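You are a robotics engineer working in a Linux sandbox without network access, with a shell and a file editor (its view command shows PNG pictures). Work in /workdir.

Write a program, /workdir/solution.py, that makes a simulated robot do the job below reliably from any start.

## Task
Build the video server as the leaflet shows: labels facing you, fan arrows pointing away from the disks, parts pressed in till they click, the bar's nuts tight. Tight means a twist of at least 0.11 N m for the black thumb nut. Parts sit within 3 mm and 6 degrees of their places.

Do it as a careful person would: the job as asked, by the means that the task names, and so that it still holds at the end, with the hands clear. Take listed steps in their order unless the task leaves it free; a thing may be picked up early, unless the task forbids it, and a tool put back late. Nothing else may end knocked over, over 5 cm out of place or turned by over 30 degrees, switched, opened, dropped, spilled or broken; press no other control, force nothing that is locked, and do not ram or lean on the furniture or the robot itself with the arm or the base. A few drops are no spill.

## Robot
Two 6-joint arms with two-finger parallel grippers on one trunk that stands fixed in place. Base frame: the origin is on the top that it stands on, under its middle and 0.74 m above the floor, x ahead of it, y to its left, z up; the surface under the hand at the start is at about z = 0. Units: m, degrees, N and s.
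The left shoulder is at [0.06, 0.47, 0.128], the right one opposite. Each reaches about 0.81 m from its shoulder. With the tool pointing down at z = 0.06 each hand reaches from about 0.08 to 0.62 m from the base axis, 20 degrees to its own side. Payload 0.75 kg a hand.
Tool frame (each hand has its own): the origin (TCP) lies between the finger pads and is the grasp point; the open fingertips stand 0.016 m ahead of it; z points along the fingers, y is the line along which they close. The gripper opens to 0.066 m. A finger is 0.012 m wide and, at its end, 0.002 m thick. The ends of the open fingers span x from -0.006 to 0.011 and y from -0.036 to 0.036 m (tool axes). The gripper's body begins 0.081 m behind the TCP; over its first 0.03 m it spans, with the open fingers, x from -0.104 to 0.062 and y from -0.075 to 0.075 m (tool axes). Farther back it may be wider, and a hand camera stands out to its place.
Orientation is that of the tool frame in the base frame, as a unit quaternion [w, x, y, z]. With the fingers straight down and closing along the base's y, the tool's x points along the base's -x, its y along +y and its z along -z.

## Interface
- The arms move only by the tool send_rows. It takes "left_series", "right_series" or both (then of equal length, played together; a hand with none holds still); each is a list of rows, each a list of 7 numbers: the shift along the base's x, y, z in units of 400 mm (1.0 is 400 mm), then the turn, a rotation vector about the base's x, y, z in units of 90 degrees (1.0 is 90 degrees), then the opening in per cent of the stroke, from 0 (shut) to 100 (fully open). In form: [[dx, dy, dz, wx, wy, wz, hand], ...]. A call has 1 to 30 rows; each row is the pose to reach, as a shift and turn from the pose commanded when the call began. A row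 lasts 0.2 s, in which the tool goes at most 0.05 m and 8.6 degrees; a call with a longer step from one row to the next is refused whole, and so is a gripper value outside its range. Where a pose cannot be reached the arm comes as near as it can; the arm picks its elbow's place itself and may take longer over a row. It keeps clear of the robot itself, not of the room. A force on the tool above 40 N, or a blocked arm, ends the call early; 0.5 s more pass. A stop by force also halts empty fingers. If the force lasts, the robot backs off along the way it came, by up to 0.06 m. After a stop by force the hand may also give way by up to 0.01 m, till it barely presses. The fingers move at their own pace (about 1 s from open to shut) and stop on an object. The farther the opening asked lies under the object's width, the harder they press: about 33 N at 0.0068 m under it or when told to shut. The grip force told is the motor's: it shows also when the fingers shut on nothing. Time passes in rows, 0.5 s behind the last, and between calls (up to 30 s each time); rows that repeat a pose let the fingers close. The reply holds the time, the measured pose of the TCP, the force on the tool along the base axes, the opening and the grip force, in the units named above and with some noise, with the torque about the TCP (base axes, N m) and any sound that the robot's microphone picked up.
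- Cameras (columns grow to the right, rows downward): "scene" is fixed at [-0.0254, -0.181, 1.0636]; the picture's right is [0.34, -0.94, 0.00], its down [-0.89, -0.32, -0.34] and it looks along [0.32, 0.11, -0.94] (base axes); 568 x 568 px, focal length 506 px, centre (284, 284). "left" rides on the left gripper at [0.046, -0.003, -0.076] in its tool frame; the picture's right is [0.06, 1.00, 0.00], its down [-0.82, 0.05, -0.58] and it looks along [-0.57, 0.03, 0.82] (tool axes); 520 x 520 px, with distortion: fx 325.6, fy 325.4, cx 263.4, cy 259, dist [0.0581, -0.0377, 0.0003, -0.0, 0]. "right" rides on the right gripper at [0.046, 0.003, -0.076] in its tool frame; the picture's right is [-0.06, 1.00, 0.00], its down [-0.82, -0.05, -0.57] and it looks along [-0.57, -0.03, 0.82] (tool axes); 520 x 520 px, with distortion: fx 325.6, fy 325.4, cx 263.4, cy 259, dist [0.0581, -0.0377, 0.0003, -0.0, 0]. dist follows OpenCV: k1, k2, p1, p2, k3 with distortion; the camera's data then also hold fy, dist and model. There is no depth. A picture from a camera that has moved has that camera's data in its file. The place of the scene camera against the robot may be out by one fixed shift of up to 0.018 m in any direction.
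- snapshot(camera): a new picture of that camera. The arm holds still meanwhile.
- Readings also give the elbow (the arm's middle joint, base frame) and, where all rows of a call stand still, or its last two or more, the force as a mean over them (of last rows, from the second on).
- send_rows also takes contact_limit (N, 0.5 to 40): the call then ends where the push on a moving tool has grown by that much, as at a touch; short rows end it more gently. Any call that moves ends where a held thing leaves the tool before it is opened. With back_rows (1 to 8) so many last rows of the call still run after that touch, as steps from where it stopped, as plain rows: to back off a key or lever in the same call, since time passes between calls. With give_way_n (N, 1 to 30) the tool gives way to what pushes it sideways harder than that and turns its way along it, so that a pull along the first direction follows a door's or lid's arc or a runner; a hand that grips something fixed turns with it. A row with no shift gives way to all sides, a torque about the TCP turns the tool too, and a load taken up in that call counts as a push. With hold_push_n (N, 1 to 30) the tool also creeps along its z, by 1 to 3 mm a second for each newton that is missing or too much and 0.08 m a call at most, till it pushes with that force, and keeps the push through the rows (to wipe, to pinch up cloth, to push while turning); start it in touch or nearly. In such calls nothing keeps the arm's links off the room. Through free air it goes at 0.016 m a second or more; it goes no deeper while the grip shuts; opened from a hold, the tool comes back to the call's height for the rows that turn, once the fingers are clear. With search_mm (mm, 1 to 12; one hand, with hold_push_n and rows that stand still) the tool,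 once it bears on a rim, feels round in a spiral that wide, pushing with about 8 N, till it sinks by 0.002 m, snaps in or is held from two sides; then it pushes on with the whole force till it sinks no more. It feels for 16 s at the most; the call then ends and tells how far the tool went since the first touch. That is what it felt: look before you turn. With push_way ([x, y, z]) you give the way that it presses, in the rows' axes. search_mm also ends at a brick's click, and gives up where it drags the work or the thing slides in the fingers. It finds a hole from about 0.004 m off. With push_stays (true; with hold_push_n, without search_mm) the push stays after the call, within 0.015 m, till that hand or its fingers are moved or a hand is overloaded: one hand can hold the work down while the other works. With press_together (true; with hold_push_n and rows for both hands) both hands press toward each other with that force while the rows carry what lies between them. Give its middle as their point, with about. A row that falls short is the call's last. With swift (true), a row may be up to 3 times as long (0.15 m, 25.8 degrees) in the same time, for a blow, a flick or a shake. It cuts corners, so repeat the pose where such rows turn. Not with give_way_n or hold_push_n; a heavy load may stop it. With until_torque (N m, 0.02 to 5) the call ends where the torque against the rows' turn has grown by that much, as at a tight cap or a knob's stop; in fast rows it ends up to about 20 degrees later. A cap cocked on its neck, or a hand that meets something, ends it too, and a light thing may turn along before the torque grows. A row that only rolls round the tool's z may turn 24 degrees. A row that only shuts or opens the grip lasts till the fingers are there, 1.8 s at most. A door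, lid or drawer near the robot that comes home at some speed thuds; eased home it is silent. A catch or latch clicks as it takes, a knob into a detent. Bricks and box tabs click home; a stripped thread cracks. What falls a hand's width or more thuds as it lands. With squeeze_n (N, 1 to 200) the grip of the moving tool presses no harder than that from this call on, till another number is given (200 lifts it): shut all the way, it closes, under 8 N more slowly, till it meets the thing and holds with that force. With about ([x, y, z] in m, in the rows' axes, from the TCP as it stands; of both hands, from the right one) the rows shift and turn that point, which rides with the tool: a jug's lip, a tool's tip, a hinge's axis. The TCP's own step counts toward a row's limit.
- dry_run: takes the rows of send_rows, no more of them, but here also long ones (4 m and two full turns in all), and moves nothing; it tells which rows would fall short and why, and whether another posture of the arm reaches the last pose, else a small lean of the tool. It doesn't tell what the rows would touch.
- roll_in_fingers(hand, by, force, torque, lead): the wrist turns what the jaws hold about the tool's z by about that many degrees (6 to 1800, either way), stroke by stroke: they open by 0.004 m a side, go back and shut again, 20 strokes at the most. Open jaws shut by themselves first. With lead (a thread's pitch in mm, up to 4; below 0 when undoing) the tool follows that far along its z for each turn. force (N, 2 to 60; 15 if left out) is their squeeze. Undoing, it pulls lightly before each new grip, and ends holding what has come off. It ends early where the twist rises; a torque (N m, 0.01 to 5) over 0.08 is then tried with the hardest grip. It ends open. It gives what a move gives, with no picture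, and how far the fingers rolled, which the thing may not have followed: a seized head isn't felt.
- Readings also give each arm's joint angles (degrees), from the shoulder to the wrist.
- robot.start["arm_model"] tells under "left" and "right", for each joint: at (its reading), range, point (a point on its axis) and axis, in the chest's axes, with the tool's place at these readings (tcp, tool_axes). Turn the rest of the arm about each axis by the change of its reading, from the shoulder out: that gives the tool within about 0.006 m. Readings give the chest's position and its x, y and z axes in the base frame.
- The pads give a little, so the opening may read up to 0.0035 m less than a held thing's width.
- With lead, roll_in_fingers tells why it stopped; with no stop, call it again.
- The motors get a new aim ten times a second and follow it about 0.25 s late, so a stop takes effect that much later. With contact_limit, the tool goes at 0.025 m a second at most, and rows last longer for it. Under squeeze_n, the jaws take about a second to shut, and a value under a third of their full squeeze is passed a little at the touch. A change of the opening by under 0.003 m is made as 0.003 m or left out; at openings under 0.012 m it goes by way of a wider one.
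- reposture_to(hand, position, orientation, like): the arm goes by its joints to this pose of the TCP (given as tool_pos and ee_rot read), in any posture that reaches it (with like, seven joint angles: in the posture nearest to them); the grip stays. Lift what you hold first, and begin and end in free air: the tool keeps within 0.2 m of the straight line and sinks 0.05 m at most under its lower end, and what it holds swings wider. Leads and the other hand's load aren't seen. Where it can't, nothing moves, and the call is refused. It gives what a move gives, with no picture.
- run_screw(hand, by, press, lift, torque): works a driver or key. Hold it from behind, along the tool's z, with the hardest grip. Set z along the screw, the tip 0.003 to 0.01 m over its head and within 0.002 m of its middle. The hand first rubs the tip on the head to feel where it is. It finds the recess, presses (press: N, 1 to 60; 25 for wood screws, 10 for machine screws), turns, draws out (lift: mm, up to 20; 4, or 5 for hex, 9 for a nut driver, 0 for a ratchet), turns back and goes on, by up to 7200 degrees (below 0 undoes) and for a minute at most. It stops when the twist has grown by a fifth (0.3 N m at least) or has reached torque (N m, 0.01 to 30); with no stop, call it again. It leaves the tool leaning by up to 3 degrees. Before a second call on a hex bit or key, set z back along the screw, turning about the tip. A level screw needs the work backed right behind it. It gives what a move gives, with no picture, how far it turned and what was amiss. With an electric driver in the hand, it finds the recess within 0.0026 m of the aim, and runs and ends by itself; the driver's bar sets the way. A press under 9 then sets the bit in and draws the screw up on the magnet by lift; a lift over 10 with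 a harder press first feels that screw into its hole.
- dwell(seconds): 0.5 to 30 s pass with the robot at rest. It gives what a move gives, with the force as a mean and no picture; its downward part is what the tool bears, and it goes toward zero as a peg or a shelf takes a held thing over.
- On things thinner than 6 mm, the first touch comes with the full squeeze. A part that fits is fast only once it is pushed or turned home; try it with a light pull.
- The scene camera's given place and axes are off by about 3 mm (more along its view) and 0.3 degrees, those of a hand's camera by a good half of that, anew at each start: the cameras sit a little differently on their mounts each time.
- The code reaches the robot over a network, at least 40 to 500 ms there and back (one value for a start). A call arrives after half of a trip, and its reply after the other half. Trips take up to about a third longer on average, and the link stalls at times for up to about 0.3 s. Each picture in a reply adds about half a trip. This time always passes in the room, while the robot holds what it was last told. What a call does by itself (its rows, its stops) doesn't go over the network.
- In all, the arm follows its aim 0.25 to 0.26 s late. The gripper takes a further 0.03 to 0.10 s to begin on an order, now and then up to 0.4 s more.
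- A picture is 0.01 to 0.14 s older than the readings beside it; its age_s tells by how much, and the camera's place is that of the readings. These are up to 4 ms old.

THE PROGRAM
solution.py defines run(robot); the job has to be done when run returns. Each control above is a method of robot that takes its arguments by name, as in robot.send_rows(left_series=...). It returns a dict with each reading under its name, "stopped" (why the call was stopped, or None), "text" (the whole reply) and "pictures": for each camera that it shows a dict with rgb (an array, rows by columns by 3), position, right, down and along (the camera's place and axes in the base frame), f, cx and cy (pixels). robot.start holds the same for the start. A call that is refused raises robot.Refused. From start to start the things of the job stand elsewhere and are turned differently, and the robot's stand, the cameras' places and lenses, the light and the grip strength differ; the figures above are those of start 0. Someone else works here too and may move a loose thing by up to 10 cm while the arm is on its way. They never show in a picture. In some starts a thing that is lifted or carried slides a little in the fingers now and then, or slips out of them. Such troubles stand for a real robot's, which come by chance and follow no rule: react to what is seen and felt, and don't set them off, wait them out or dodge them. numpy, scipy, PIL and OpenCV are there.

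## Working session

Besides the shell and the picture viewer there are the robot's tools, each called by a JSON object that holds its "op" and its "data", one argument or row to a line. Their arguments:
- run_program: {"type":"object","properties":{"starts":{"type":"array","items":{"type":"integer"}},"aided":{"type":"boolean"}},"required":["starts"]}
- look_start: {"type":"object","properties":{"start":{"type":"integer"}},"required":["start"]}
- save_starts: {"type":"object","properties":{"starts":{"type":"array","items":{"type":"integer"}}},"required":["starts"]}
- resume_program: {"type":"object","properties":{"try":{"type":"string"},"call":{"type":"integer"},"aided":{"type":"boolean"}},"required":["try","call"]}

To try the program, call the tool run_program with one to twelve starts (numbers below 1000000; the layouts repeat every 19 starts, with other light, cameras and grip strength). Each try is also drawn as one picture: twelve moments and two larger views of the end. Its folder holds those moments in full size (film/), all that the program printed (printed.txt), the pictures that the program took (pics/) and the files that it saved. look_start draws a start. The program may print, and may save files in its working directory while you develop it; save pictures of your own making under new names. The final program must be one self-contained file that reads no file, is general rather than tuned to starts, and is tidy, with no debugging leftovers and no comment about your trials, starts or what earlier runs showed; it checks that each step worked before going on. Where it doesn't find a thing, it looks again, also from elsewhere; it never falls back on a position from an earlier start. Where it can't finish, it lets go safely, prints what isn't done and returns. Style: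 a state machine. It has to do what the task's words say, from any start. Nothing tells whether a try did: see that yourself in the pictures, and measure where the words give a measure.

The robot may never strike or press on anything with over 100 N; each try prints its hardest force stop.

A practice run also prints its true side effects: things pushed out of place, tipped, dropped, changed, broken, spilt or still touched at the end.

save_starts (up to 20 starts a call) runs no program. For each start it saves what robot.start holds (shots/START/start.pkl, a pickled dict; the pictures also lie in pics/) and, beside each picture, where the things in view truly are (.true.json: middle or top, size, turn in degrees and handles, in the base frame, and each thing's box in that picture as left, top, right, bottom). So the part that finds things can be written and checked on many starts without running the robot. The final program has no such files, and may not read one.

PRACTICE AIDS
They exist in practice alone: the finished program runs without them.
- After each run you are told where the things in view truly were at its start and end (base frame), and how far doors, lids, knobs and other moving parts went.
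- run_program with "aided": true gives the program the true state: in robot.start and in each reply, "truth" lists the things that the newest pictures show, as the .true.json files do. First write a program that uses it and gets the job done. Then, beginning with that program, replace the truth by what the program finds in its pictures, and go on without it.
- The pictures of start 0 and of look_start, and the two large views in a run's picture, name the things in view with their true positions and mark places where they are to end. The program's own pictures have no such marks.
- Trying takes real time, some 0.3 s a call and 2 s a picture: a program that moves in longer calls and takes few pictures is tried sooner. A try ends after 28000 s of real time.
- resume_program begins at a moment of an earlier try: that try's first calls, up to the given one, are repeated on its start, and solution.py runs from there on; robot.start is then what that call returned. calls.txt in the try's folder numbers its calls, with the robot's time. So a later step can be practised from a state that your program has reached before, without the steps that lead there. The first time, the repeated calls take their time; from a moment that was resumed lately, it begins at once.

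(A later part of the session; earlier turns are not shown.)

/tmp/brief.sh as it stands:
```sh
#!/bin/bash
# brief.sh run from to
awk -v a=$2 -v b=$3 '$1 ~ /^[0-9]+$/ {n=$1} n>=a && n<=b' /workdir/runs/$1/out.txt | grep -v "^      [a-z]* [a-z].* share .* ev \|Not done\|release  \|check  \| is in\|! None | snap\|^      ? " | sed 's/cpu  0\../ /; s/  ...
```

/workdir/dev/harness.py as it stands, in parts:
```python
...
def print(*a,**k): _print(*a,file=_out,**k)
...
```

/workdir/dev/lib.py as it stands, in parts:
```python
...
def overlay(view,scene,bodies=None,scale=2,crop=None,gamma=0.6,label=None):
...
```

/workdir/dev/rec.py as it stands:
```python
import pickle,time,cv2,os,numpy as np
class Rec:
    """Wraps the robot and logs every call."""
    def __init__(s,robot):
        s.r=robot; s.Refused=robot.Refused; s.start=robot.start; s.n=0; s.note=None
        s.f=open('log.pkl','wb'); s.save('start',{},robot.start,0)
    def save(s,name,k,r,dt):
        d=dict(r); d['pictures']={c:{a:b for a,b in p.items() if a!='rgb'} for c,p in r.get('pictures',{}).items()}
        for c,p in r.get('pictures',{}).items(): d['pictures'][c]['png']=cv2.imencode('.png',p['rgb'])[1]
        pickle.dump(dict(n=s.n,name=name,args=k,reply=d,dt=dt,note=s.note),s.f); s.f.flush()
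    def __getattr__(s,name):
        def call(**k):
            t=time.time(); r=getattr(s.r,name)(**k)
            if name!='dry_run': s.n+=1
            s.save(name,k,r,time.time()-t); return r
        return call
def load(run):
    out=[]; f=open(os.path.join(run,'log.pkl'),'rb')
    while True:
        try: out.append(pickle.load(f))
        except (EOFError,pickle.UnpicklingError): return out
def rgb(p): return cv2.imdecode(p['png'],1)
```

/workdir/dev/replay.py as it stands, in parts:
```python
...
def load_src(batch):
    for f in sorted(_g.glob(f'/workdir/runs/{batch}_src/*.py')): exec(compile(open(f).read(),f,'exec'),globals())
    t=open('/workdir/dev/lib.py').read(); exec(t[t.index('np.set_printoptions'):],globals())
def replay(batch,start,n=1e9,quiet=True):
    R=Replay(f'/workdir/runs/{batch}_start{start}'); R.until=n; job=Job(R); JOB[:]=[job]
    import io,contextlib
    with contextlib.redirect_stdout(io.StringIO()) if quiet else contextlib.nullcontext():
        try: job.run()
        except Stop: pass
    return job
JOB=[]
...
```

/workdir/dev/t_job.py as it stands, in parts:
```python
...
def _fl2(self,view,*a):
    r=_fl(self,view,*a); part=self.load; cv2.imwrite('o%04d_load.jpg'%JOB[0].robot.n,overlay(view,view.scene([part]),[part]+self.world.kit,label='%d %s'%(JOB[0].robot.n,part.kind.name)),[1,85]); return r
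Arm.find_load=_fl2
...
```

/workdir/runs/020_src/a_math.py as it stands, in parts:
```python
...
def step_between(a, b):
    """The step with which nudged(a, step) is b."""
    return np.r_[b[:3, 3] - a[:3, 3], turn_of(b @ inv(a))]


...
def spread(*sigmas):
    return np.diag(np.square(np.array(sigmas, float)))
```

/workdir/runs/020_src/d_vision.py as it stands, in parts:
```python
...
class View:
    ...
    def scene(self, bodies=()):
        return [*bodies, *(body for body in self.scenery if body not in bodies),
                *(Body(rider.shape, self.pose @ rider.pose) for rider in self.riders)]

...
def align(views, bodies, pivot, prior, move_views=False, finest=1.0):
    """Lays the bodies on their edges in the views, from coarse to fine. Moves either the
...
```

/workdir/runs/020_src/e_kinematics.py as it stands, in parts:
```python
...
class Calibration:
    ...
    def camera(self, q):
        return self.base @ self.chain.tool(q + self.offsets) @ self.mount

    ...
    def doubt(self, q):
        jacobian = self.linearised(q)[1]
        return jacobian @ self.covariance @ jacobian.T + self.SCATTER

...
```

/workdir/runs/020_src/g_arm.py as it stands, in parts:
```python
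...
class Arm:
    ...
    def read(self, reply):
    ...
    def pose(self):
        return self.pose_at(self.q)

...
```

View /workdir/v/a.png

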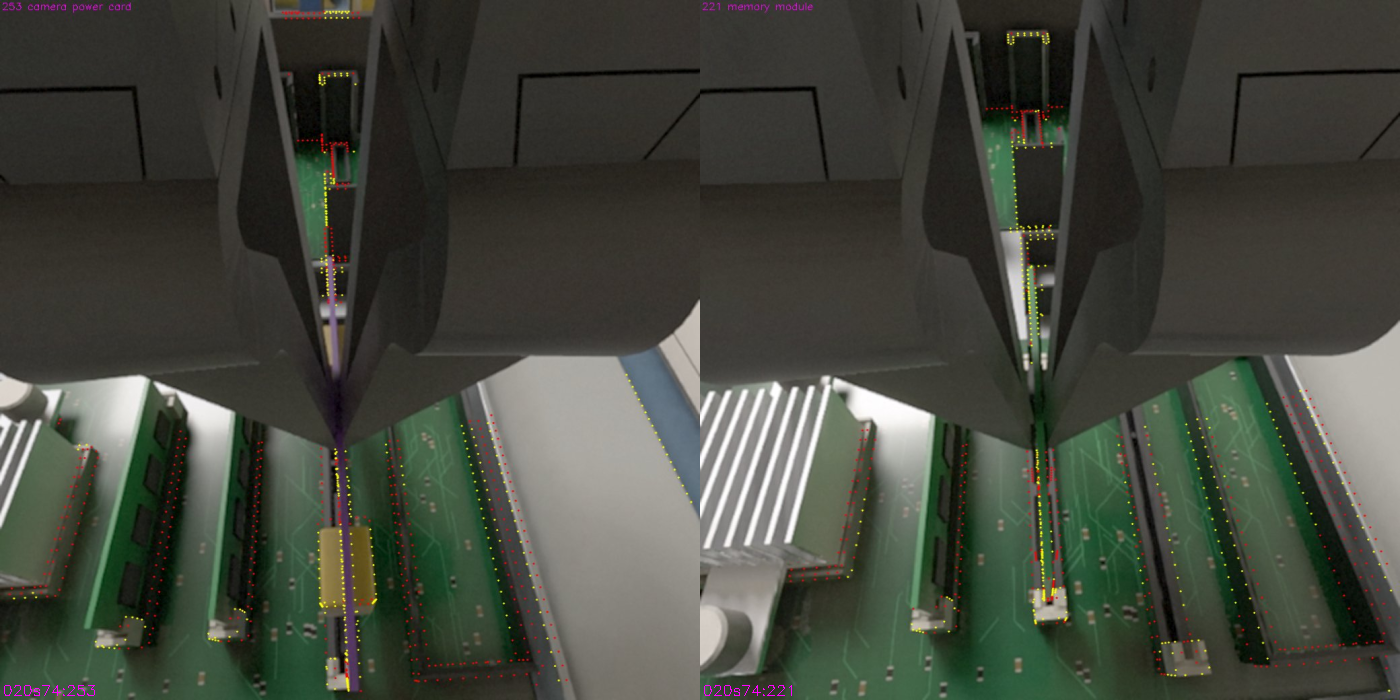

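```bash
cd /workdir; cat src/e_kinematics.py | sed -n '/^class Calibration/,$p'; cat > /tmp/reg.py <<'E'
import sys
exec(open('/workdir/dev/replay.py').read()); load_src(sys.argv[1])
lo,hi=int(sys.argv[3]),int(sys.argv[4])
def register(self, view):
    view.pose = expected = self.calibration.camera(view.q); D=self.calibration.doubt(view.q)
    fit = align([view], self.world.kit, expected[:3, 3], D, move_views=True)
    n=JOB[0].robot.n
    if lo<=n<=hi:
        tool=lambda P:P@inv(self.mount)
        keep=view.pose; view.pose=expected
        f2=align([view], self.world.kit, self.pose[:3,3], spread(2,2,2,.7,.7,.7), move_views=True); f3=align([view], self.world.kit, self.pose[:3,3], spread(.7,.7,.7,.3,.3,.3), move_views=True); wide=view.pose; view.pose=keep
        print(n,self.side[0],self.load.kind.name[:6] if self.load else '-','doubt',np.sqrt(np.diag(D)).round(1),'share %.2f n %.0f'%(fit.share,fit.count),step_between(tool(expected),tool(keep)).round(1),'| wide %.2f'%f3.share,step_between(tool(expected),tool(wide)).round(1))
    if fit.share > 0.35 and fit.count > 25: return fit
    view.pose = expected
Arm.register=register
replay(sys.argv[1],sys.argv[2],hi,quiet=False)
E
python /tmp/reg.py 020 74 39 990 | grep doubt | sed 's/  */ /g'
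```

```text
class Calibration:
    """Where an arm truly is: its base in the kit's frame, the offsets of its joints and
    the place of its camera, fitted to all sightings of the kit."""

    PRIOR = spread(40, 40, 2, 0.3, 0.3, 5, *[2.0] * 6, 2, 2, 2, 0.3, 0.3, 0.3)
    SCATTER = spread(0.25, 0.25, 0.25, 0.06, 0.06, 0.06)

    def __init__(self, chain, base, mount):
        self.chain, self.first_base, self.first_mount = chain, base, mount
        self.sightings, self.covariance = [], self.PRIOR
        self.take(np.zeros(18))

    def take(self, values):
        self.values, self.offsets = values, values[6:12]
        self.base, self.mount = nudged(self.first_base, values[:6]), nudged(self.first_mount, values[12:])

    def camera(self, q):
        return self.base @ self.chain.tool(q + self.offsets) @ self.mount

    def joints(self, camera):
        return self.chain.joints(inv(self.base) @ camera @ inv(self.mount)) - self.offsets

    def linearised(self, q):
        """The camera's pose, and its steps for changes of the fitted values."""
        hand, points, axes = self.chain.links(q + self.offsets)
        hand, points, axes = self.base @ hand, apply(self.base, points), axes @ self.base[:3, :3].T
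        pose = hand @ self.mount
        jacobian = np.zeros((6, 18))
        points, axes = np.vstack([np.tile(self.base[:3, 3], (3, 1)), points]), np.vstack([np.eye(3), axes])
        jacobian[:3, :3], jacobian[:3, 12:15], jacobian[3:, 15:] = np.eye(3), hand[:3, :3], hand[:3, :3]
        jacobian[:3, 3:12], jacobian[3:, 3:12] = rad(np.cross(axes, pose[:3, 3] - points)).T, axes.T
        return pose, jacobian

    def doubt(self, q):
        jacobian = self.linearised(q)[1]
        return jacobian @ self.covariance @ jacobian.T + self.SCATTER

    def add(self, q, camera, information):
        self.sightings.append((q, camera, information @ inv(np.eye(6) + self.SCATTER @ information)))
        for k in range(3 if len(self.sightings) < 15 else 1):
            stiffness = inv(self.PRIOR)
            pull = -stiffness @ self.values
            for q, camera, information in self.sightings:
                pose, jacobian = self.linearised(q)
                miss = step_between(pose, camera)
                if k or len(self.sightings) >= 15:
                    information = information / (1 + miss @ information @ miss / 40)
                stiffness += jacobian.T @ information @ jacobian
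                pull += jacobian.T @ information @ miss
            self.covariance = inv(stiffness)
            self.take(self.values + self.covariance @ pull)


41 r - doubt [1. 0.8 0.4 0.2 0.2 0.1] share 0.67 n 410 [ 0.7 -0.8 -0.5 -0. 0.1 0. ] | wide 0.68 [ 0.8 -0.4 -1.4 0.2 0.1 0.1]
48 r heat s doubt [0.5 0.5 0.3 0.1 0.1 0.1] share 0.59 n 432 [ 0.1 0.1 -0.6 -0.1 0.2 -0. ] | wide 0.64 [ 0.6 0.3 -0.7 -0.2 0.6 0.1]
58 r - doubt [0.4 0.4 0.3 0.1 0.1 0.1] share 0.72 n 469 [ 0. 0.3 -0.2 0. 0. 0. ] | wide 0.74 [ 0.2 0.4 -0.4 0. 0.1 0. ]
60 r - doubt [0.5 0.4 0.4 0.1 0.1 0.1] share 0.66 n 42 [-0. -0.6 0. -0.1 -0. -0. ] | wide 0.63 [ 0. -0.8 -0.4 0.1 0. -0.1]
67 r push p doubt [0.4 0.4 0.4 0.1 0.1 0.1] share 0.39 n 13 [ 0.1 -0.5 -0.5 -0.1 0. 0. ] | wide 0.44 [ 0. -0.7 -0.3 -0.1 -0. 0.1]
74 r - doubt [0.6 0.4 0.4 0.1 0.1 0.1] share 0.00 n 0 [ 0. 0. 0. 0. -0. -0.] | wide 0.00 [ 0. 0. 0. 0. -0. -0.]
76 r - doubt [0.6 0.4 0.4 0.1 0.1 0.1] share 0.00 n 0 [ 0. 0. 0. -0. -0. -0.] | wide 0.00 [ 0. 0. 0. -0. -0. -0.]
90 r push p doubt [0.6 0.6 0.4 0.1 0.1 0.1] share 0.82 n 119 [-1. -0.5 -0.7 -0.1 0.1 -0.1] | wide 0.84 [-1.5 -0.3 -1.7 0. -0.6 -0.2]
106 r - doubt [0.4 0.3 0.3 0.1 0.1 0.1] share 0.93 n 130 [-0.2 -0.1 -0.6 -0. 0. 0. ] | wide 0.92 [-1.3 -0.4 -1.4 0.2 -0.9 0.1]
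120 r push p doubt [0.3 0.3 0.3 0.1 0.1 0.1] share 0.58 n 330 [-0.1 0. -0.4 -0.1 0.1 -0. ] | wide 0.56 [ 0.4 0.1 -0.4 -0.1 0.4 0.1]
132 r - doubt [0.3 0.3 0.3 0.1 0.1 0.1] share 0.65 n 469 [ 0. 0. -0.2 0. 0. -0. ] | wide 0.65 [ 0.2 -0. -0.4 0.1 0.1 0. ]
134 r - doubt [0.4 0.4 0.4 0.1 0.1 0.1] share 0.67 n 54 [ 0. -0.6 -0.4 -0.1 0. -0. ] | wide 0.70 [-0.1 -0.6 -0.4 -0.1 -0. -0.1]
144 r push p doubt [0.3 0.3 0.3 0.1 0.1 0.1] share 0.89 n 99 [ 0.1 -0.3 0.1 -0. -0.1 -0. ] | wide 0.87 [-0.2 -0.2 0.4 -0.2 -0.2 -0.3]
151 r - doubt [0.3 0.4 0.3 0.1 0.1 0.1] share 0.96 n 169 [ 0. 0.6 -0.2 0. 0. 0. ] | wide 0.95 [-0. 1.2 0.5 0.1 0.2 -0. ]
162 r push p doubt [0.4 0.3 0.3 0.1 0.1 0.1] share 0.80 n 447 [ 0. 0.2 -0.2 0.1 0. 0. ] | wide 0.80 [ 0.1 0.1 -0.1 0.2 0.1 0. ]
181 r - doubt [0.3 0.3 0.3 0.1 0.1 0.1] share 0.83 n 575 [ 0. 0.1 -0. 0. -0. -0. ] | wide 0.82 [-0.1 0.1 -0.1 -0. -0.1 -0. ]
183 r - doubt [0.3 0.3 0.3 0.1 0.1 0.1] share 0.85 n 421 [-0.1 -0.2 -0.4 -0. 0. 0. ] | wide 0.86 [-0.2 -0.2 -0.7 0.1 0. 0. ]
192 r memory doubt [0.3 0.3 0.3 0.1 0.1 0.1] share 0.55 n 281 [-0.1 -0.1 0. -0. -0. -0. ] | wide 0.60 [-0.7 0.1 -0.1 -0.1 -0.5 -0.2]
212 r - doubt [0.3 0.3 0.3 0.1 0.1 0.1] share 0.67 n 482 [ 0. 0.2 0.2 0. -0. -0. ] | wide 0.68 [-0.1 0.3 0.2 -0.1 -0.2 -0.1]
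214 r - doubt [0.3 0.3 0.3 0.1 0.1 0.1] share 0.87 n 426 [-0.2 -0.2 -0.3 -0.1 0. 0. ] | wide 0.87 [-0.1 -0.2 -0.3 -0. 0.1 0. ]
221 r memory doubt [0.3 0.3 0.3 0.1 0.1 0.1] share 0.45 n 296 [-0.2 0.1 0.1 -0. -0. 0. ] | wide 0.47 [-0.5 0.4 0.4 -0.3 -0.2 0. ]
241 r - doubt [0.3 0.3 0.3 0.1 0.1 0.1] share 0.58 n 480 [ 0. 0.1 0.1 -0. -0. -0. ] | wide 0.58 [-0.4 0.3 0.6 -0.2 -0.2 -0.1]
243 r - doubt [0.3 0.3 0.3 0.1 0.1 0.1] share 0.81 n 417 [-0.3 -0.1 -0.2 0. 0.1 -0. ] | wide 0.81 [-0.4 -0.3 -0.5 0.1 0. -0. ]
253 r camera doubt [0.3 0.3 0.3 0.1 0.1 0.1] share 0.38 n 299 [ 0.1 0. 0.2 0. -0. 0. ] | wide 0.43 [ 0.4 0.2 1.2 -0.1 0.2 0.1]
495 r camera doubt [0.3 0.3 0.3 0.1 0.1 0.1] share 0.53 n 305 [-0. 0. 0.1 -0. -0. -0. ] | wide 0.51 [-0.1 0.2 0.2 -0.1 -0. -0. ]
497 r camera doubt [0.3 0.3 0.3 0.1 0.1 0.1] share 0.42 n 274 [ 0.2 0.1 0. -0. -0. -0. ] | wide 0.42 [ 0.3 0.6 0.7 -0.3 0. 0.1]
728 r camera doubt [0.3 0.3 0.3 0.1 0.1 0.1] share 0.53 n 318 [ 0.1 0. 0.2 -0. -0. -0. ] | wide 0.53 [ 0. 0.3 0.7 -0.2 -0. -0. ]
730 r camera doubt [0.3 0.3 0.3 0.1 0.1 0.1] share 0.41 n 284 [ 0.1 0. 0.1 -0. -0. -0. ] | wide 0.39 [-0.2 0.2 0.1 -0.1 -0.3 -0.1]
982 r camera doubt [0.3 0.3 0.3 0.1 0.1 0.1] share 0.55 n 323 [ 0.1 -0.2 0.1 -0. -0. -0. ] | wide 0.53 [ 0.2 -0.6 1.2 0.3 0.2 -0. ]
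984 r camera doubt [0.3 0.3 0.3 0.1 0.1 0.1] share 0.83 n 207 [-0.2 -0.2 -0.7 0. 0. -0. ] | wide 0.86 [-0.5 -0.5 -0.8 0.1 -0.1 -0.1]
```

```bash
cd /workdir; cat > /tmp/reg2.py <<'E'
import sys
exec(open('/workdir/dev/replay.py').read()); load_src(sys.argv[1])
NS=eval(sys.argv[3]); ims=[]
_look=Arm.look
def look(self,carrier=None):
    view=_look(self,carrier); n=JOB[0].robot.n; w=self.world
    if n in NS:
        out=[]
        for name,body in (('chassis',w.chassis),('tray',w.tray)):
            riders=[body,*(p for p in w.parts if p.carrier is body)]; before=body.pose; poses=[r.pose for r in riders]
            for d in (0.1,1,2.5):
                f=align([view],riders,self.pose[:3,3],spread(d,d,.3,.03,.03,d/2.5)); out.append('%s %.2f %s'%(name if d==.1 else '',f.share,f.step[[0,1,2,5]].round(1) if d>.1 else int(f.count)))
                for r,P in zip(riders,poses): r.pose=P
        print(n,*out); ims.append(overlay(view,view.scene(),w.kit+[p for p in w.parts if p.built or p is self.load],scale=3,label=n))
    return view
Arm.look=look
replay(sys.argv[1],sys.argv[2],max(NS),quiet=False)
pickle=__import__('pickle'); pickle.dump(ims,open('/tmp/ims.pkl','wb'))
E
python /tmp/reg2.py 020 74 "(162,181,192,212,221,241,253,497)" | grep chassis| sed 's/  */ /g'; python -c "
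import pickle,cv2,numpy as np
I=pickle.load(open('/tmp/ims.pkl','rb')); cv2.imwrite('/workdir/v/a.png',np.vstack([I[6][800:1560,:1400],I[5][600:1300,:1400]]))"
```

```text
162 chassis 0.86 593 0.86 [ 0.2 -0. -0.1 -0. ] 0.86 [ 0.2 -0. -0.1 -0. ] tray 1.00 24 1.00 [ 0. -0. -0. -0.] 1.00 [ 0. -0. -0. -0.]
181 chassis 0.87 559 0.87 [ 0.1 -0. -0. 0. ] 0.87 [ 0.1 -0. -0. 0. ] tray 1.00 59 1.00 [-0. 0. 0. -0.] 1.00 [-0. 0. 0. -0.]
192 chassis 0.66 493 0.66 [-0.2 0.1 0. -0. ] 0.66 [-0.2 0.1 0. 0. ] tray 1.00 6 1.00 [ 0.1 -0. -0. -0. ] 1.00 [ 0.1 -0. -0. -0. ]
212 chassis 0.72 505 0.72 [-0.1 0.1 0. -0. ] 0.71 [-0.1 0. 0. -0. ] tray 0.97 45 0.97 [0.2 0. 0. 0. ] 0.98 [0.2 0. 0. 0. ]
221 chassis 0.59 438 0.62 [-0.2 -0.2 0.1 -0. ] 0.63 [-0.2 -0.3 0.1 -0.1] tray 0.00 0 0.00 [0. 0. 0. 0.] 0.00 [0. 0. 0. 0.]
241 chassis 0.64 501 0.63 [-0.2 -0.1 0.1 -0. ] 0.63 [-0.1 -0. 0.1 -0. ] tray 0.98 38 0.98 [-0. -0. -0.1 -0. ] 0.98 [-0.1 -0. -0. -0. ]
253 chassis 0.49 370 0.52 [-0.3 -0. 0.1 -0.1] 0.51 [-0.3 -0. 0.1 -0.1] tray 0.82 35 0.79 [ 0. -0.6 -0.2 0.1] 0.88 [-0.1 -0.1 -0. 0.1]
497 chassis 0.57 364 0.57 [-0.3 -0.1 -0.2 -0.2] 0.57 [-0.3 -0.1 -0.2 -0.2] tray 1.00 16 1.00 [-0.2 -0. -0. 0. ] 1.00 [-0.2 0. -0. 0. ]
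```

View /workdir/v/a.png

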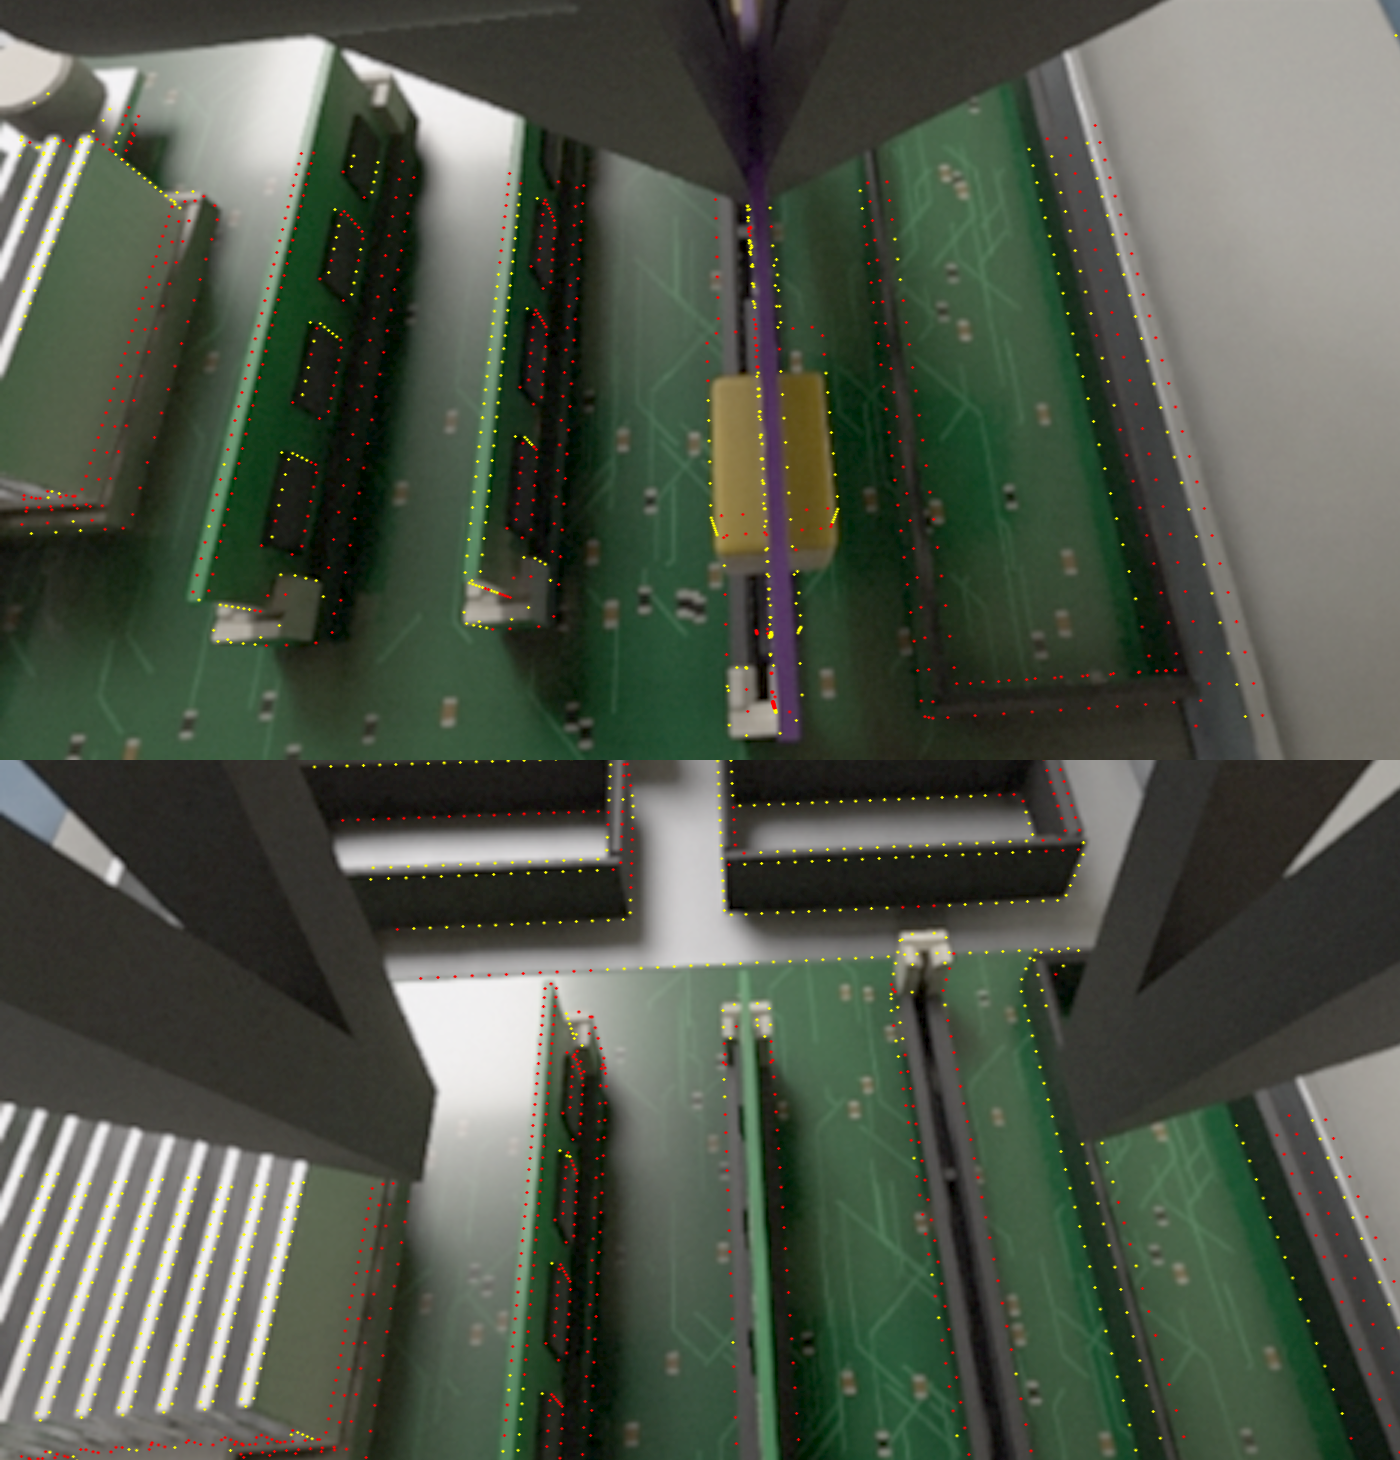

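```bash
cd /workdir; sed -n '/^def memory_shape/,/^def power/p;/^def card/,/^def /p' src/c_models.py | head -50; grep -n "^MEMORY\b\|^CARD\b" -A7 src/c_models.py | cut -c1-170| head -30; cat > /tmp/load.py <<'E'
import sys
exec(open('/workdir/dev/replay.py').read()); load_src(sys.argv[1])
NS=eval(sys.argv[3]); ims=[]; crop=eval(sys.argv[4])
_f=Arm.find_load
def f(self,view,suspect):
    n=JOB[0].robot.n; p=self.load
    def shot(l):
        im=overlay(view,view.scene([p]),[p],scale=3)[crop[1]:crop[3],crop[0]:crop[2]].copy(); cv2.putText(im,l,(2,14),0,.5,(255,0,255)); ims.append(im)
    if n in NS: p.pose=self.pose@p.in_hand; shot('%d before'%n)
    _f(self,view,suspect)
    if n in NS: shot('%d after %.2f'%(n,p.share))
Arm.find_load=f
replay(sys.argv[1],sys.argv[2],max(NS)+1)
cv2.imwrite('/workdir/v/a.png',np.hstack(ims))
E
python /tmp/load.py 020 74 "(253,495,497)" "(650,500,890,1560)"
```

```text
def memory_shape():
    solids = [box((-0.8, 0.8), (-34, 34), (-11, 15), LEAF), box((-0.8, 0.8), (-34, 34), (-15, -11), GOLD)]
    solids += [box((-2, 2), around(y * 15.5, 9.8), (-4.1, 5.1), BLACK) for y in (-1.5, -0.5, 0.5, 1.5)]
    return Shape(solids, 1.5, marks=[box((-0.85, -0.8), (-29.5, 0.6), (5.3, 14.2), WHITE)])


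def card_shape():
def card_shape():
    solids = [box((-0.8, 0.8), (-46, 46), (-21, 26), PURPLE), box((-0.8, 0.8), (-46, 46), (-26, -21), GOLD)]
    solids = [box((-0.8, 0.8), (-46, 46), (-21, 26), PURPLE), box((-0.8, 0.8), (-46, 46), (-26, -21), GOLD)]
    solids += [box((-5, 5), around(side * 27, 13.8), (-1.2, 11.2), (165, 130, 40)) for side in (-1, 1)]
    solids += [box((-5, 5), around(side * 27, 13.8), (-1.2, 11.2), (165, 130, 40)) for side in (-1, 1)]
    solids += [box((-2, 2), around(y * 23.8, 10), (-15.7, -6.6), BLACK) for y in (-1.5, -0.5, 0.5, 1.5)]
    solids += [box((-2, 2), around(y * 23.8, 10), (-15.7, -6.6), BLACK) for y in (-1.5, -0.5, 0.5, 1.5)]
    return Shape(solids, 1.5, marks=[box((-0.85, -0.8), (-42, -15), (15, 24), WHITE)])
    return Shape(solids, 1.5, marks=[box((-0.85, -0.8), (-42, -15), (15, 24), WHITE)])




def power_shape():
def power_shape():
134:MEMORY, CARD, POWER, FAN, SINK, BAR = (
135-    memory_shape(), card_shape(), power_shape(), fan_shape(), sink_shape(), bar_shape())
136-PIN = Shape([rod((0, 0), 13, (-1.5, 10.5), WHITE), rod((0, 0), 4, (-10.5, -1.5), WHITE)], 1.2)
137-NUT = Shape([rod((0, 0), 19.7, (-6, 6), (42, 40, 40)), rod((0, 0), 5.5, (-6.05, 6.05), SOOT)])
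138-LEAFLET = Shape([prism([(0, 0), (144, 263), (147, 261), (4, 0)], (-212, 212), (175, 165, 150), axis=1)], 3.0,
139-                [box((4, 175), (-212, 212), (0, 3), UNKNOWN)])
140-LEAFLET_PLACE = shift(200, 10, 0)
141-UNSURVEYED = Shape([], plain=[box((-480, 540), (-720, 720), (0, 95), UNKNOWN),
```

View /workdir/v/a.png

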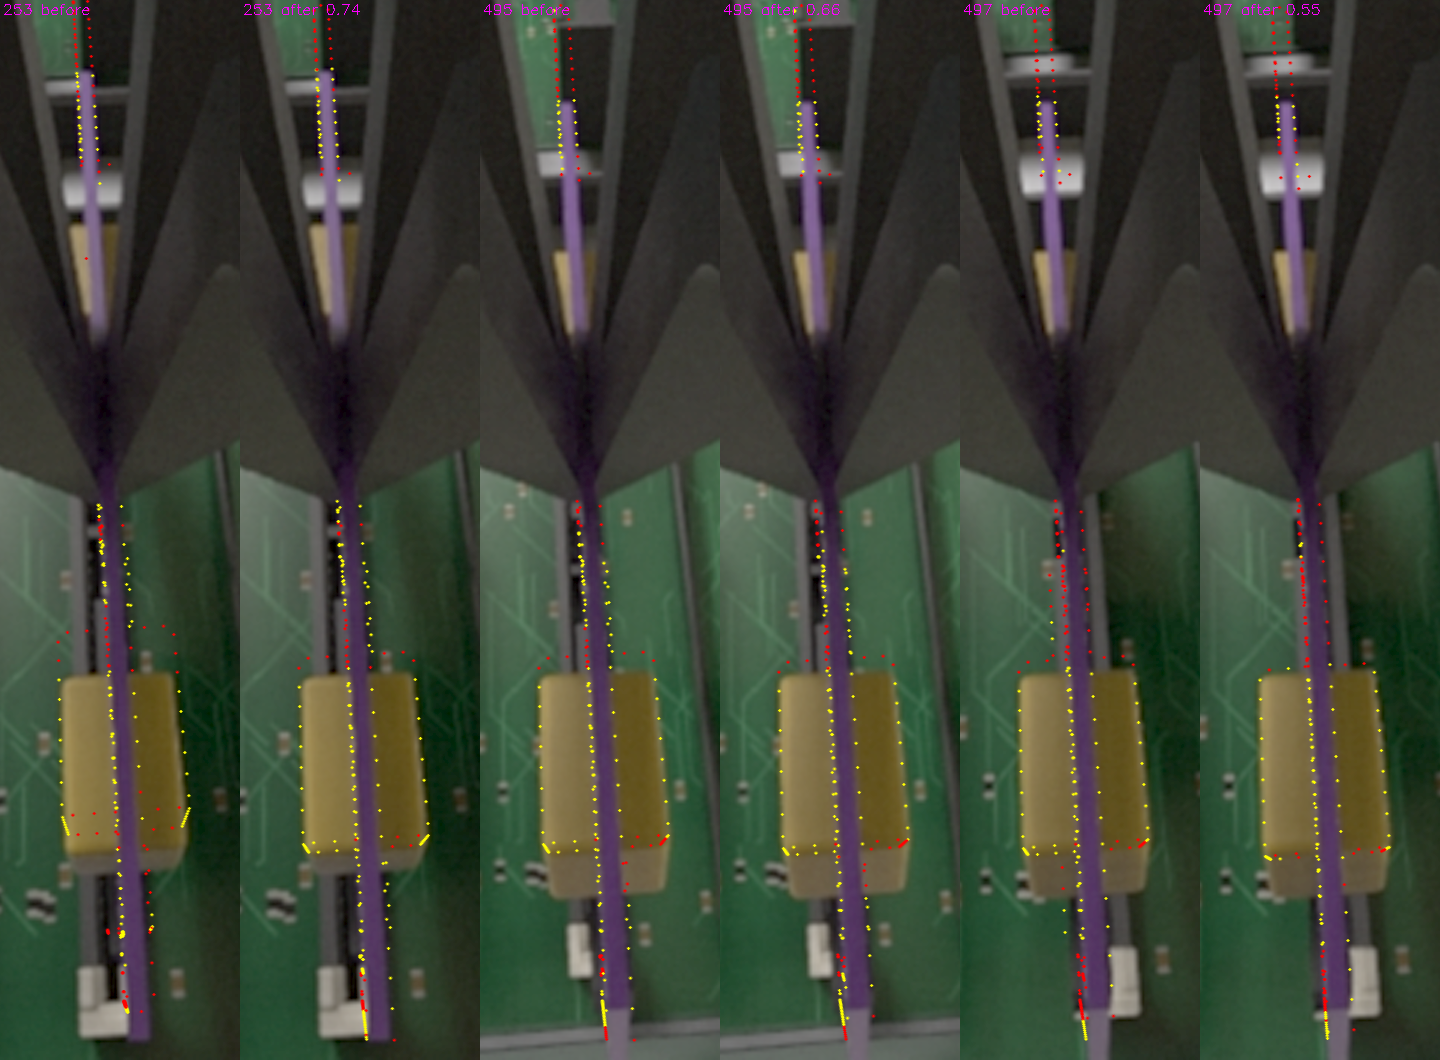

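```bash
cd /workdir; /tmp/brief.sh 020_start70 225 1240 150 | grep -v "^ down" | cut -c1-125; /tmp/brief.sh 020_start70 225 340 150 | grep "^ down" | cut -c1-100
```

```text
 248 311.3 r insert height 10.9 miss [-0.6 0.2 0. 0.3 -0. -0.2] c False F [0.4, 0.8, 17.0]
Trouble in insert: the memory module sticks
 251 313.6 r recover 
 251 313.6 r plan memory module right w3 ->seat [ 12. -90. 33.] cost 6.1 tilt 1/1 q [[61, 29, 79, -3, 73, -27], [62, 30, 82, 
 253 316.5 r carry share 0.66 in hand [-0.3 -0.1 0.2 0. -1.2 0. ] ev [ 0. -9.]
 263 325.6 r insert height 10.7 miss [ 0.2 -0.4 0. 0.3 -0.1 -0. ] c False F [2.1, 3.6, 15.5]
Trouble in insert: the memory module sticks
 266 328.1 r recover 
 266 328.1 r plan memory module right w3 ->seat [ 12. -90. 33.] cost 12.1 tilt 2/4 q [[62, 29, 79, -4, 74, -27], [62, 32, 79,
 268 331.0 r carry share 0.64 in hand [ 0.1 0. -0. 0.1 -0.8 -0.1] ev [ 0. -9.]
 283 344.5 r insert height 11.1 miss [ 0.3 -0.3 -0. -0. 0.1 0.1] c False F [1.3, 2.3, 16.1]
Trouble in insert: the memory module sticks
 286 346.8 r recover 
 286 346.8 r plan memory module right w3 ->rack [ -13. -305. 23.] cost 6.8 tilt 5/5 q [[62, 31, 76, -6, 78, -26], [47, 3, 127
 288 351.2 r carry share 0.62 in hand [-0.1 -0.1 1. 0.9 -0.1 0.1] ev [ 0. -9.]
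 296 358.6 r insert height 11.5 miss [ 1.1 -0.1 0. 0.3 -0.2 -0.1] c False F [-4.8, -4.3, 25.7]
Trouble in insert: the memory module sticks
 299 361.0 r recover 
 299 361.0 r plan memory module right w3 ->rack [ -13. -305. 23.] cost 12.9 tilt 5/7 q [[47, 0, 124, -7, 60, -40], [48, 3, 12
 301 363.5 r carry share 0.57 in hand [ 0.1 0. 0.3 0.1 -0.9 -0.2] ev [ 0. -9.]
 312 373.3 r insert height 10.8 miss [ 0.5 -0.5 -0. -0.2 -0.1 -0.3] c False F [-2.5, -1.9, 25.6]
Trouble in insert: the memory module sticks
 315 375.6 r recover 
 315 375.6 r plan memory module right w3 ->rack [ -13. -305. 23.] cost 19.3 tilt 8/21 q [[48, 1, 124, -10, 61, -37], [54, 10,
 317 378.8 r carry share 0.73 in hand [-0.3 0. 0.3 -0.1 -0.5 -0.3] ev [ 0. -9.]
 330 390.4 r insert height -0.8 miss [ 0.2 0.2 0. 0.1 0. -0.1] c False F [1.7, 2.1, 5.5]
 335 396.8 r examine memory module [ -12.8 -305.5 22.8] up [ 0.02 -0. 1. ] share 0.91 ev [24. -9.]
 335 396.8 r plan memory module right w4 ->seat [ 12. -90. 33.] cost 0.7 tilt 1/0 q [[44, -1, 131, -4, 49, 136], [61, 29, 84,
 337 403.3 r approach memory module [ -12.5 -305.3 22.8] up [ 0.02 -0. 1. ] share 0.64 ev [24. -9.]
 342 408.9 r grasp width 2.4 miss [ 0.1 -0.5 -0.7 -0.2 0. 0.3]
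 344 413.0 r carry share 0.64 in hand [ 0.4 -0.4 -0.5 0.7 0.9 -0.1] ev [24. -9.]
 352 420.5 r insert height 6.6 miss [ 0.2 -0.2 -0. 0.2 -0.2 -0.1] c False F [0.2, 0.1, 7.4]
 353 422.7 r press height 0.1 miss [-0.8 -0.2 -0. 0.1 0.3 -0.2] c True F [2.6, 4.6, 13.4]
 358 427.9 r plan camera power card right w2 ->seat [ 42. -90. 44.] cost 0.2 tilt 0/0 q [[38, 3, 121, -4, 56, -50], [58, 32, 
 360 434.5 r approach camera power card [ 32.2 -310.1 34.6] up [ 0. -0.01 1. ] share 0.59 ev [11. 0.]
 365 440.3 r grasp width 0.0 miss [-0.2 -0.3 -0.8 -0.1 0. 0.1]
 367 445.7 r carry share 0.58 in hand [ 1.4 0. -0.2 0.4 0.1 -0.4] ev [11. 0.]
 570 621.8 cpu 1.0 r insert height 22.2 miss [-0.2 -4. 0. 0. -0.1 0. ] c False F [0.9, 1.3, -6.5]
Trouble in insert: the camera power card does not go in
 573 624.4 r recover 
 573 624.4 r plan camera power card right w1 ->seat [ 42. -90. 44.] cost 6.1 tilt 0/2 q [[58, 28, 69, -3, 83, -31], [58, 31, 
 575 627.6 r carry share 0.63 in hand [ 0.2 -0.1 -0.1 0.5 0.3 -0.1] ev [11. 0.]
 581 633.4 r insert height 13.1 miss [ 0.7 0.6 0.1 0.8 -0.3 0. ] c False F [1.0, -0.2, 18.4]
Trouble in insert: the camera power card sticks
 584 635.7 r recover 
 584 635.7 r plan camera power card right w1 ->seat [ 42. -90. 44.] cost 12.5 tilt 3/14 q [[58, 29, 75, -1, 74, -31], [55, 24
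 586 639.2 r carry share 0.75 in hand [-0.1 0. 0.1 -0. -0.1 -0. ] ev [11. 0.]
 594 646.6 r insert height 8.5 miss [ 0.9 -0.8 0. 0.2 -0.1 -0.2] c False F [0.6, -0.1, 9.8]
 595 649.1 r press height 2.6 miss [-0.3 -0.4 -0. -0.2 0.3 -0.1] c True F [0.0, -0.5, 12.8]
 600 654.1 r plan power module right w46 ->spot [ 100. -480. 46.] cost 23.6 tilt 45/45 q [[8, 33, 94, 58, 41, -97], [4, 34, 8
 603 661.6 r approach power module [ 298.5 -311. 14.3] up [1. 0. 0.] share 1.00 ev [ 64. -208. 0. -217.]
 615 673.0 r grasp width 45.5 miss [-0.4 0.1 -0.2 0.1 -0.1 0. ]
 617 679.5 r carry share 0.83 in hand [ 2. 0.3 1.6 -0.2 3.4 -0.1] ev [ 64. -208. 0. -217.]
 619 681.6 r set_down height 0.9 miss [-1. 0.3 -0.1 0.1 0.2 -0.3] c False F [13.6, 0.5, -0.8]
 622 685.4 r plan power module right w26 ->spot [ 100. -480. 23.] cost 12.8 tilt 45/45 q [[30, 18, 115, -42, 77, 140], [20, -
 624 691.6 r approach power module [ 98.9 -479.5 46.9] up [ 0. -1. 0.01] share 0.99 ev [ 102. -170. 0. -217.]
 628 696.0 r grasp width 25.5 miss [-0. -0.2 -0.7 0. 0. 0.1]
 631 705.1 r carry share 0.97 in hand [-0.5 -0.1 -0.7 -0.2 -0.3 -0.1] ev [ 159. -114. 0. -217.]
 633 707.3 r set_down height 1.5 miss [ 1.1 -0.4 -0. 0. -0.1 0.2] c False F [-1.8, 0.0, 10.3]
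 636 711.1 r plan power module right w26 ->seat [ 78. -90. 41.] cost 1.8 tilt 8/8 q [[6, 1, 127, -7, 44, 25], [53, 32, 77, 2,
 638 717.7 r approach power module [ 101.4 -480.9 24.2] up [0. 0. 1.] share 1.00 ev [ 220. -53. 0. -217.]
 643 723.1 r grasp width 25.5 miss [-0.4 0.1 -0.7 -0.1 -0.1 0.2]
 moved chassis [-0.4 0.1 -0.3]
 645 729.1 r carry share 0.98 in hand [-0.3 -0. -0.8 -0.2 0.2 0.1] ev [ 279. 6. 0. -217.]
 !  3 (right hand): it sank and bears again, or is held from two sides; the com | snap | []
 656 749.5 r insert height 0.8 miss [ 0. 0. 0. 0. 0. -0.] c True F [1.2, 3.1, 1.7]
 656 749.5 r press height 0.8 miss [ 0. 0. 0. 0. 0. -0.] c True F [1.2, 3.1, 1.7]
 661 754.1 r plan case fan right w60 ->seat [42. -6. 46.] cost 1.9 tilt 14/15 q [[56, -1, 127, 9, 43, -40], [60, 36, 69, 5, 6
 663 757.0 r approach case fan [ -55.3 -204.2 37.7] up [ 0. -0.01 1. ] share 0.65 ev [246. 52. 52. 52. -46. -29. -29. -29.]
 676 769.5 r grasp width 59.2 miss [ 0.1 -0.1 -0.1 -0.1 -0.1 0.4]
 678 774.2 r carry share 0.64 in hand [-0.8 -0.2 -0.2 0.1 0.2 0.6] ev [278. 58. 58. 58. -58. -29. -29. -29.]
 700 793.8 r insert height 0.3 miss [ 0.4 0.2 -0. 0.2 -0.2 0.1] c False F [2.0, 3.4, 6.4]
 701 796.3 r press height -1.1 miss [ 0.5 -0.1 -0. 0.2 0.1 -0.1] c True F [-4.0, -5.4, 19.3]
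 709 810.8 r examine case fan [ 97.9 -356.5 19.8] up [ 0.01 -1. 0. ] share 0.84 ev [137. 91. 116. 58. -1. -57. 0. -27.]
 709 810.8 r plan case fan right w60 ->seat [-42. -6. 46.] cost 11.3 tilt 45/45 q [[27, 43, 74, -5, 107, 0], [63, 20, 109, 58
 711 817.6 r approach case fan [ 98.7 -356.9 20.3] up [ 0. -1. 0.01] share 0.58 ev [154. 107. 133. 75. -1. -57. 0. -27.]
 718 824.8 r grasp width 58.8 miss [ 0.8 -0.1 -1. 0. -0.1 -0. ]
 721 832.9 r carry share 0.54 in hand [ 1.3 -0.4 -1.5 -1.5 -0.3 -0.9] ev [159. 112. 138. 80. -1. -57. 0. -27.]
 917 1003.6 r insert height 19.6 miss [ 0.1 -4.7 0. -0.1 -0.1 0.1] c False F [-0.9, 0.3, -7.0]
Trouble in insert: the case fan does not go in
 920 1005.9 r recover 
 920 1005.9 r plan case fan right w60 ->seat [-42. -6. 46.] cost 13.1 tilt 45/45 q [[64, 15, 108, 45, 23, -62], [64, 19, 109,
 922 1008.7 r carry share 0.51 in hand [-0.1 0.1 0.1 -0.5 -0. -0.5] ev [172. 126. 152. 93. -1. -57. 0. -27.]
1131 1191.1 r insert height 19.9 miss [-1. -4. 0. -0. 0. 0.3] c False F [-0.2, 0.1, -8.2]
Trouble in insert: the case fan does not go in
1134 1193.4 r recover 
1134 1193.4 r plan case fan right w60 ->spot [-180. 160. 30.] cost 10.3 tilt 45/47 q [[64, 15, 108, 44, 22, -62], [91, 42, 73
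1134 1193.4 r carry share 0.55 in hand [ 0. 0. 0. -0. -0. 0.] ev [181. 135. 161. 102. -1. -57. 0. -27.]
Trouble in carry: there is no clear way
1137 1197.7 r recover 
1137 1197.7 r plan case fan right w60 ->spot [ 80. -280. 38.] cost 9.0 tilt 46/46 q [[64, 13, 107, 41, 23, -58], [15, 20, 111
1139 1203.5 r carry share 0.47 in hand [-0.2 0.2 0.6 -0.2 0.3 -0. ] ev [198. 152. 177. 119. -1. -57. 0. -27.]
1140 1204.9 r set_down height 1.3 miss [-0.4 -0.3 -0. 0.1 0.3 0. ] c False F [1.7, -0.8, 9.8]
1145 1210.5 r examine case fan [ 79.5 -279.7 37.8] up [ 0. -0.01 1. ] share 0.73 ev [240. 166. 192. 134. -5. -57. 0. -27.]
1145 1210.5 r plan case fan right w25 ->seat [-42. -6. 46.] cost 0.4 tilt 5/5 q [[38, 9, 112, -5, 54, 11], [72, 38, 64, -8, 7
1147 1214.9 r approach case fan [ 80.4 -280.5 37.4] up [-0.01 -0.01 1. ] share 0.81 ev [270. 166. 192. 134. -16. -57. 0. -27.
1158 1225.7 r grasp width 23.8 miss [-0.1 0.7 0.3 0.2 -0.2 -0.1]
1160 1231.3 r carry share 0.64 in hand [-0.4 -0.2 0.2 0.1 0. -0.1] ev [292. 166. 192. 134. -27. -57. 0. -27.]
1173 1243.0 r insert height 0.3 miss [ 0.4 -0.2 0. 0.1 -0.1 -0.1] c False F [1.1, 2.6, 4.7]
1174 1245.5 r press height -1.7 miss [ 1.2 -0.4 0. -0. -0.1 -0.3] c True F [4.2, 11.3, 25.3]
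1179 1250.3 r plan red disk left w15 ->seat [-54. 84. 56.] cost 1.7 tilt 0/0 q [[30, -12, 132, 4, 60, -62], [63, 11, 102, 4, 
1182 1258.2 l approach red disk [ -5.2 304.8 46.8] up [ 0. -0. 1.] share 0.82 ev [ 46. -44.]
1190 1266.8 l grasp width 14.3 miss [-1.2 0.6 -0.9 0.2 0.2 -0.3]
1192 1271.6 l carry share 0.99 in hand [ 0. 0.2 -1.8 -0.6 0.5 -0.2] ev [ 57. -58.]
1202 1280.7 l insert height 1.9 miss [-0.3 -0.2 0. -0.2 0. 0.2] c False F [0.8, -1.7, 6.2]
1203 1283.4 l press height 0.4 miss [-0.5 -0. 0. -0.1 0. 0. ] c True F [-1.9, 1.6, 21.2]
1208 1288.4 l plan yellow disk left w15 ->seat [-18. 84. 56.] cost 0.3 tilt 0/0 q [[22, 2, 116, 4, 62, -70], [58, 14, 98, 4, 
1210 1291.4 l approach yellow disk [ 85. 304.7 47. ] up [0. 0. 1.] share 0.94 ev [100. -54.]
1215 1296.8 l grasp width 14.3 miss [-0.6 -0.5 0.3 -0.1 0. 0. ]
1217 1301.6 l carry share 0.99 in hand [ 1.6 0.1 -1. -0.4 0.4 0. ] ev [110. -66.]
 down 262 off [0. 0.] from [-0.4 0.1 0.6] to [15.6 13.4 11.1] lag [0.3 0.9 0.4] xy [0.3 0.2] ok
 down 263 off [0. 0.] from [0.3 0.2 0.4] to [4.3] lag [6.4] xy [ 0.2 -0.4] NO
 down 282 off [0. 0.] from [0.1 0.4 0.3] to [15.6 13.4 11.1] lag [0.3 2.3 1.7] xy [0.1 0. ] ok
 down 283 off [0. 0.] from [0.1 0. 1.7] to [4.3] lag [6.8] xy [ 0.3 -0.3] NO
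 down 295 off [0. 0.] from [0.1 0. 0.3] to [15.6 13.4 11.1] lag [0.3 0.6 1.3] xy [ 0.5 -0.4] ok
 down 296 off [0. 0.] from [ 0.5 -0.4 1.3] to [ 4.8 -1.5] lag [6.8] xy [ 1.1 -0.1] NO
 down 311 off [0. 0.] from [-0.2 -0.1 -0.4] to [15.6 13.4 11.1] lag [ 0.2 -0.4 1.4] xy [ 0.5 -0.3] o
 down 312 off [0. 0.] from [ 0.5 -0.3 1.4] to [ 4.8 -1.5] lag [5.9] xy [ 0.5 -0.5] NO
 down 328 off [0. 0.] from [ 0.5 0.3 -0.1] to [15.6 13.4 11.1] lag [-0.1 0.2 0.3] xy [-0.1 0.3] ok
 down 330 off [0. 0.] from [-0.1 0.3 0.3] to [ 4.8 -1.5] lag [0.3 0.7] xy [0.2 0.2] ok
```

```bash
cd /workdir; ls runs/020_start70/ | grep load | tr '\n' ' ' | sed 's/_load.jpg//g'; N=$(ls runs/020_start70/ | grep load | sed 's/o0*//; s/_.*//' | awk '$1>150 && $1<250' | tail -2 | tr '\n' ','); echo $N; python /tmp/load.py 020 70 "(${N}344,367)" "(690,330,870,1560)"
```

```text
o0048 o0070 o0091 o0108 o0145 o0169 o0195 o0251 o0253 o0266 o0268 o0286 o0288 o0299 o0301 o0315 o0317 o0344 o0367 o0573 o0575 o0584 o0586 o0617 o0631 o0645 o0678 o0721 o0920 o0922 o1134 o1137 o1139 o1160 o1192 o1217 o1260 o1288 o1313 o1342 o1472 169,195,
```

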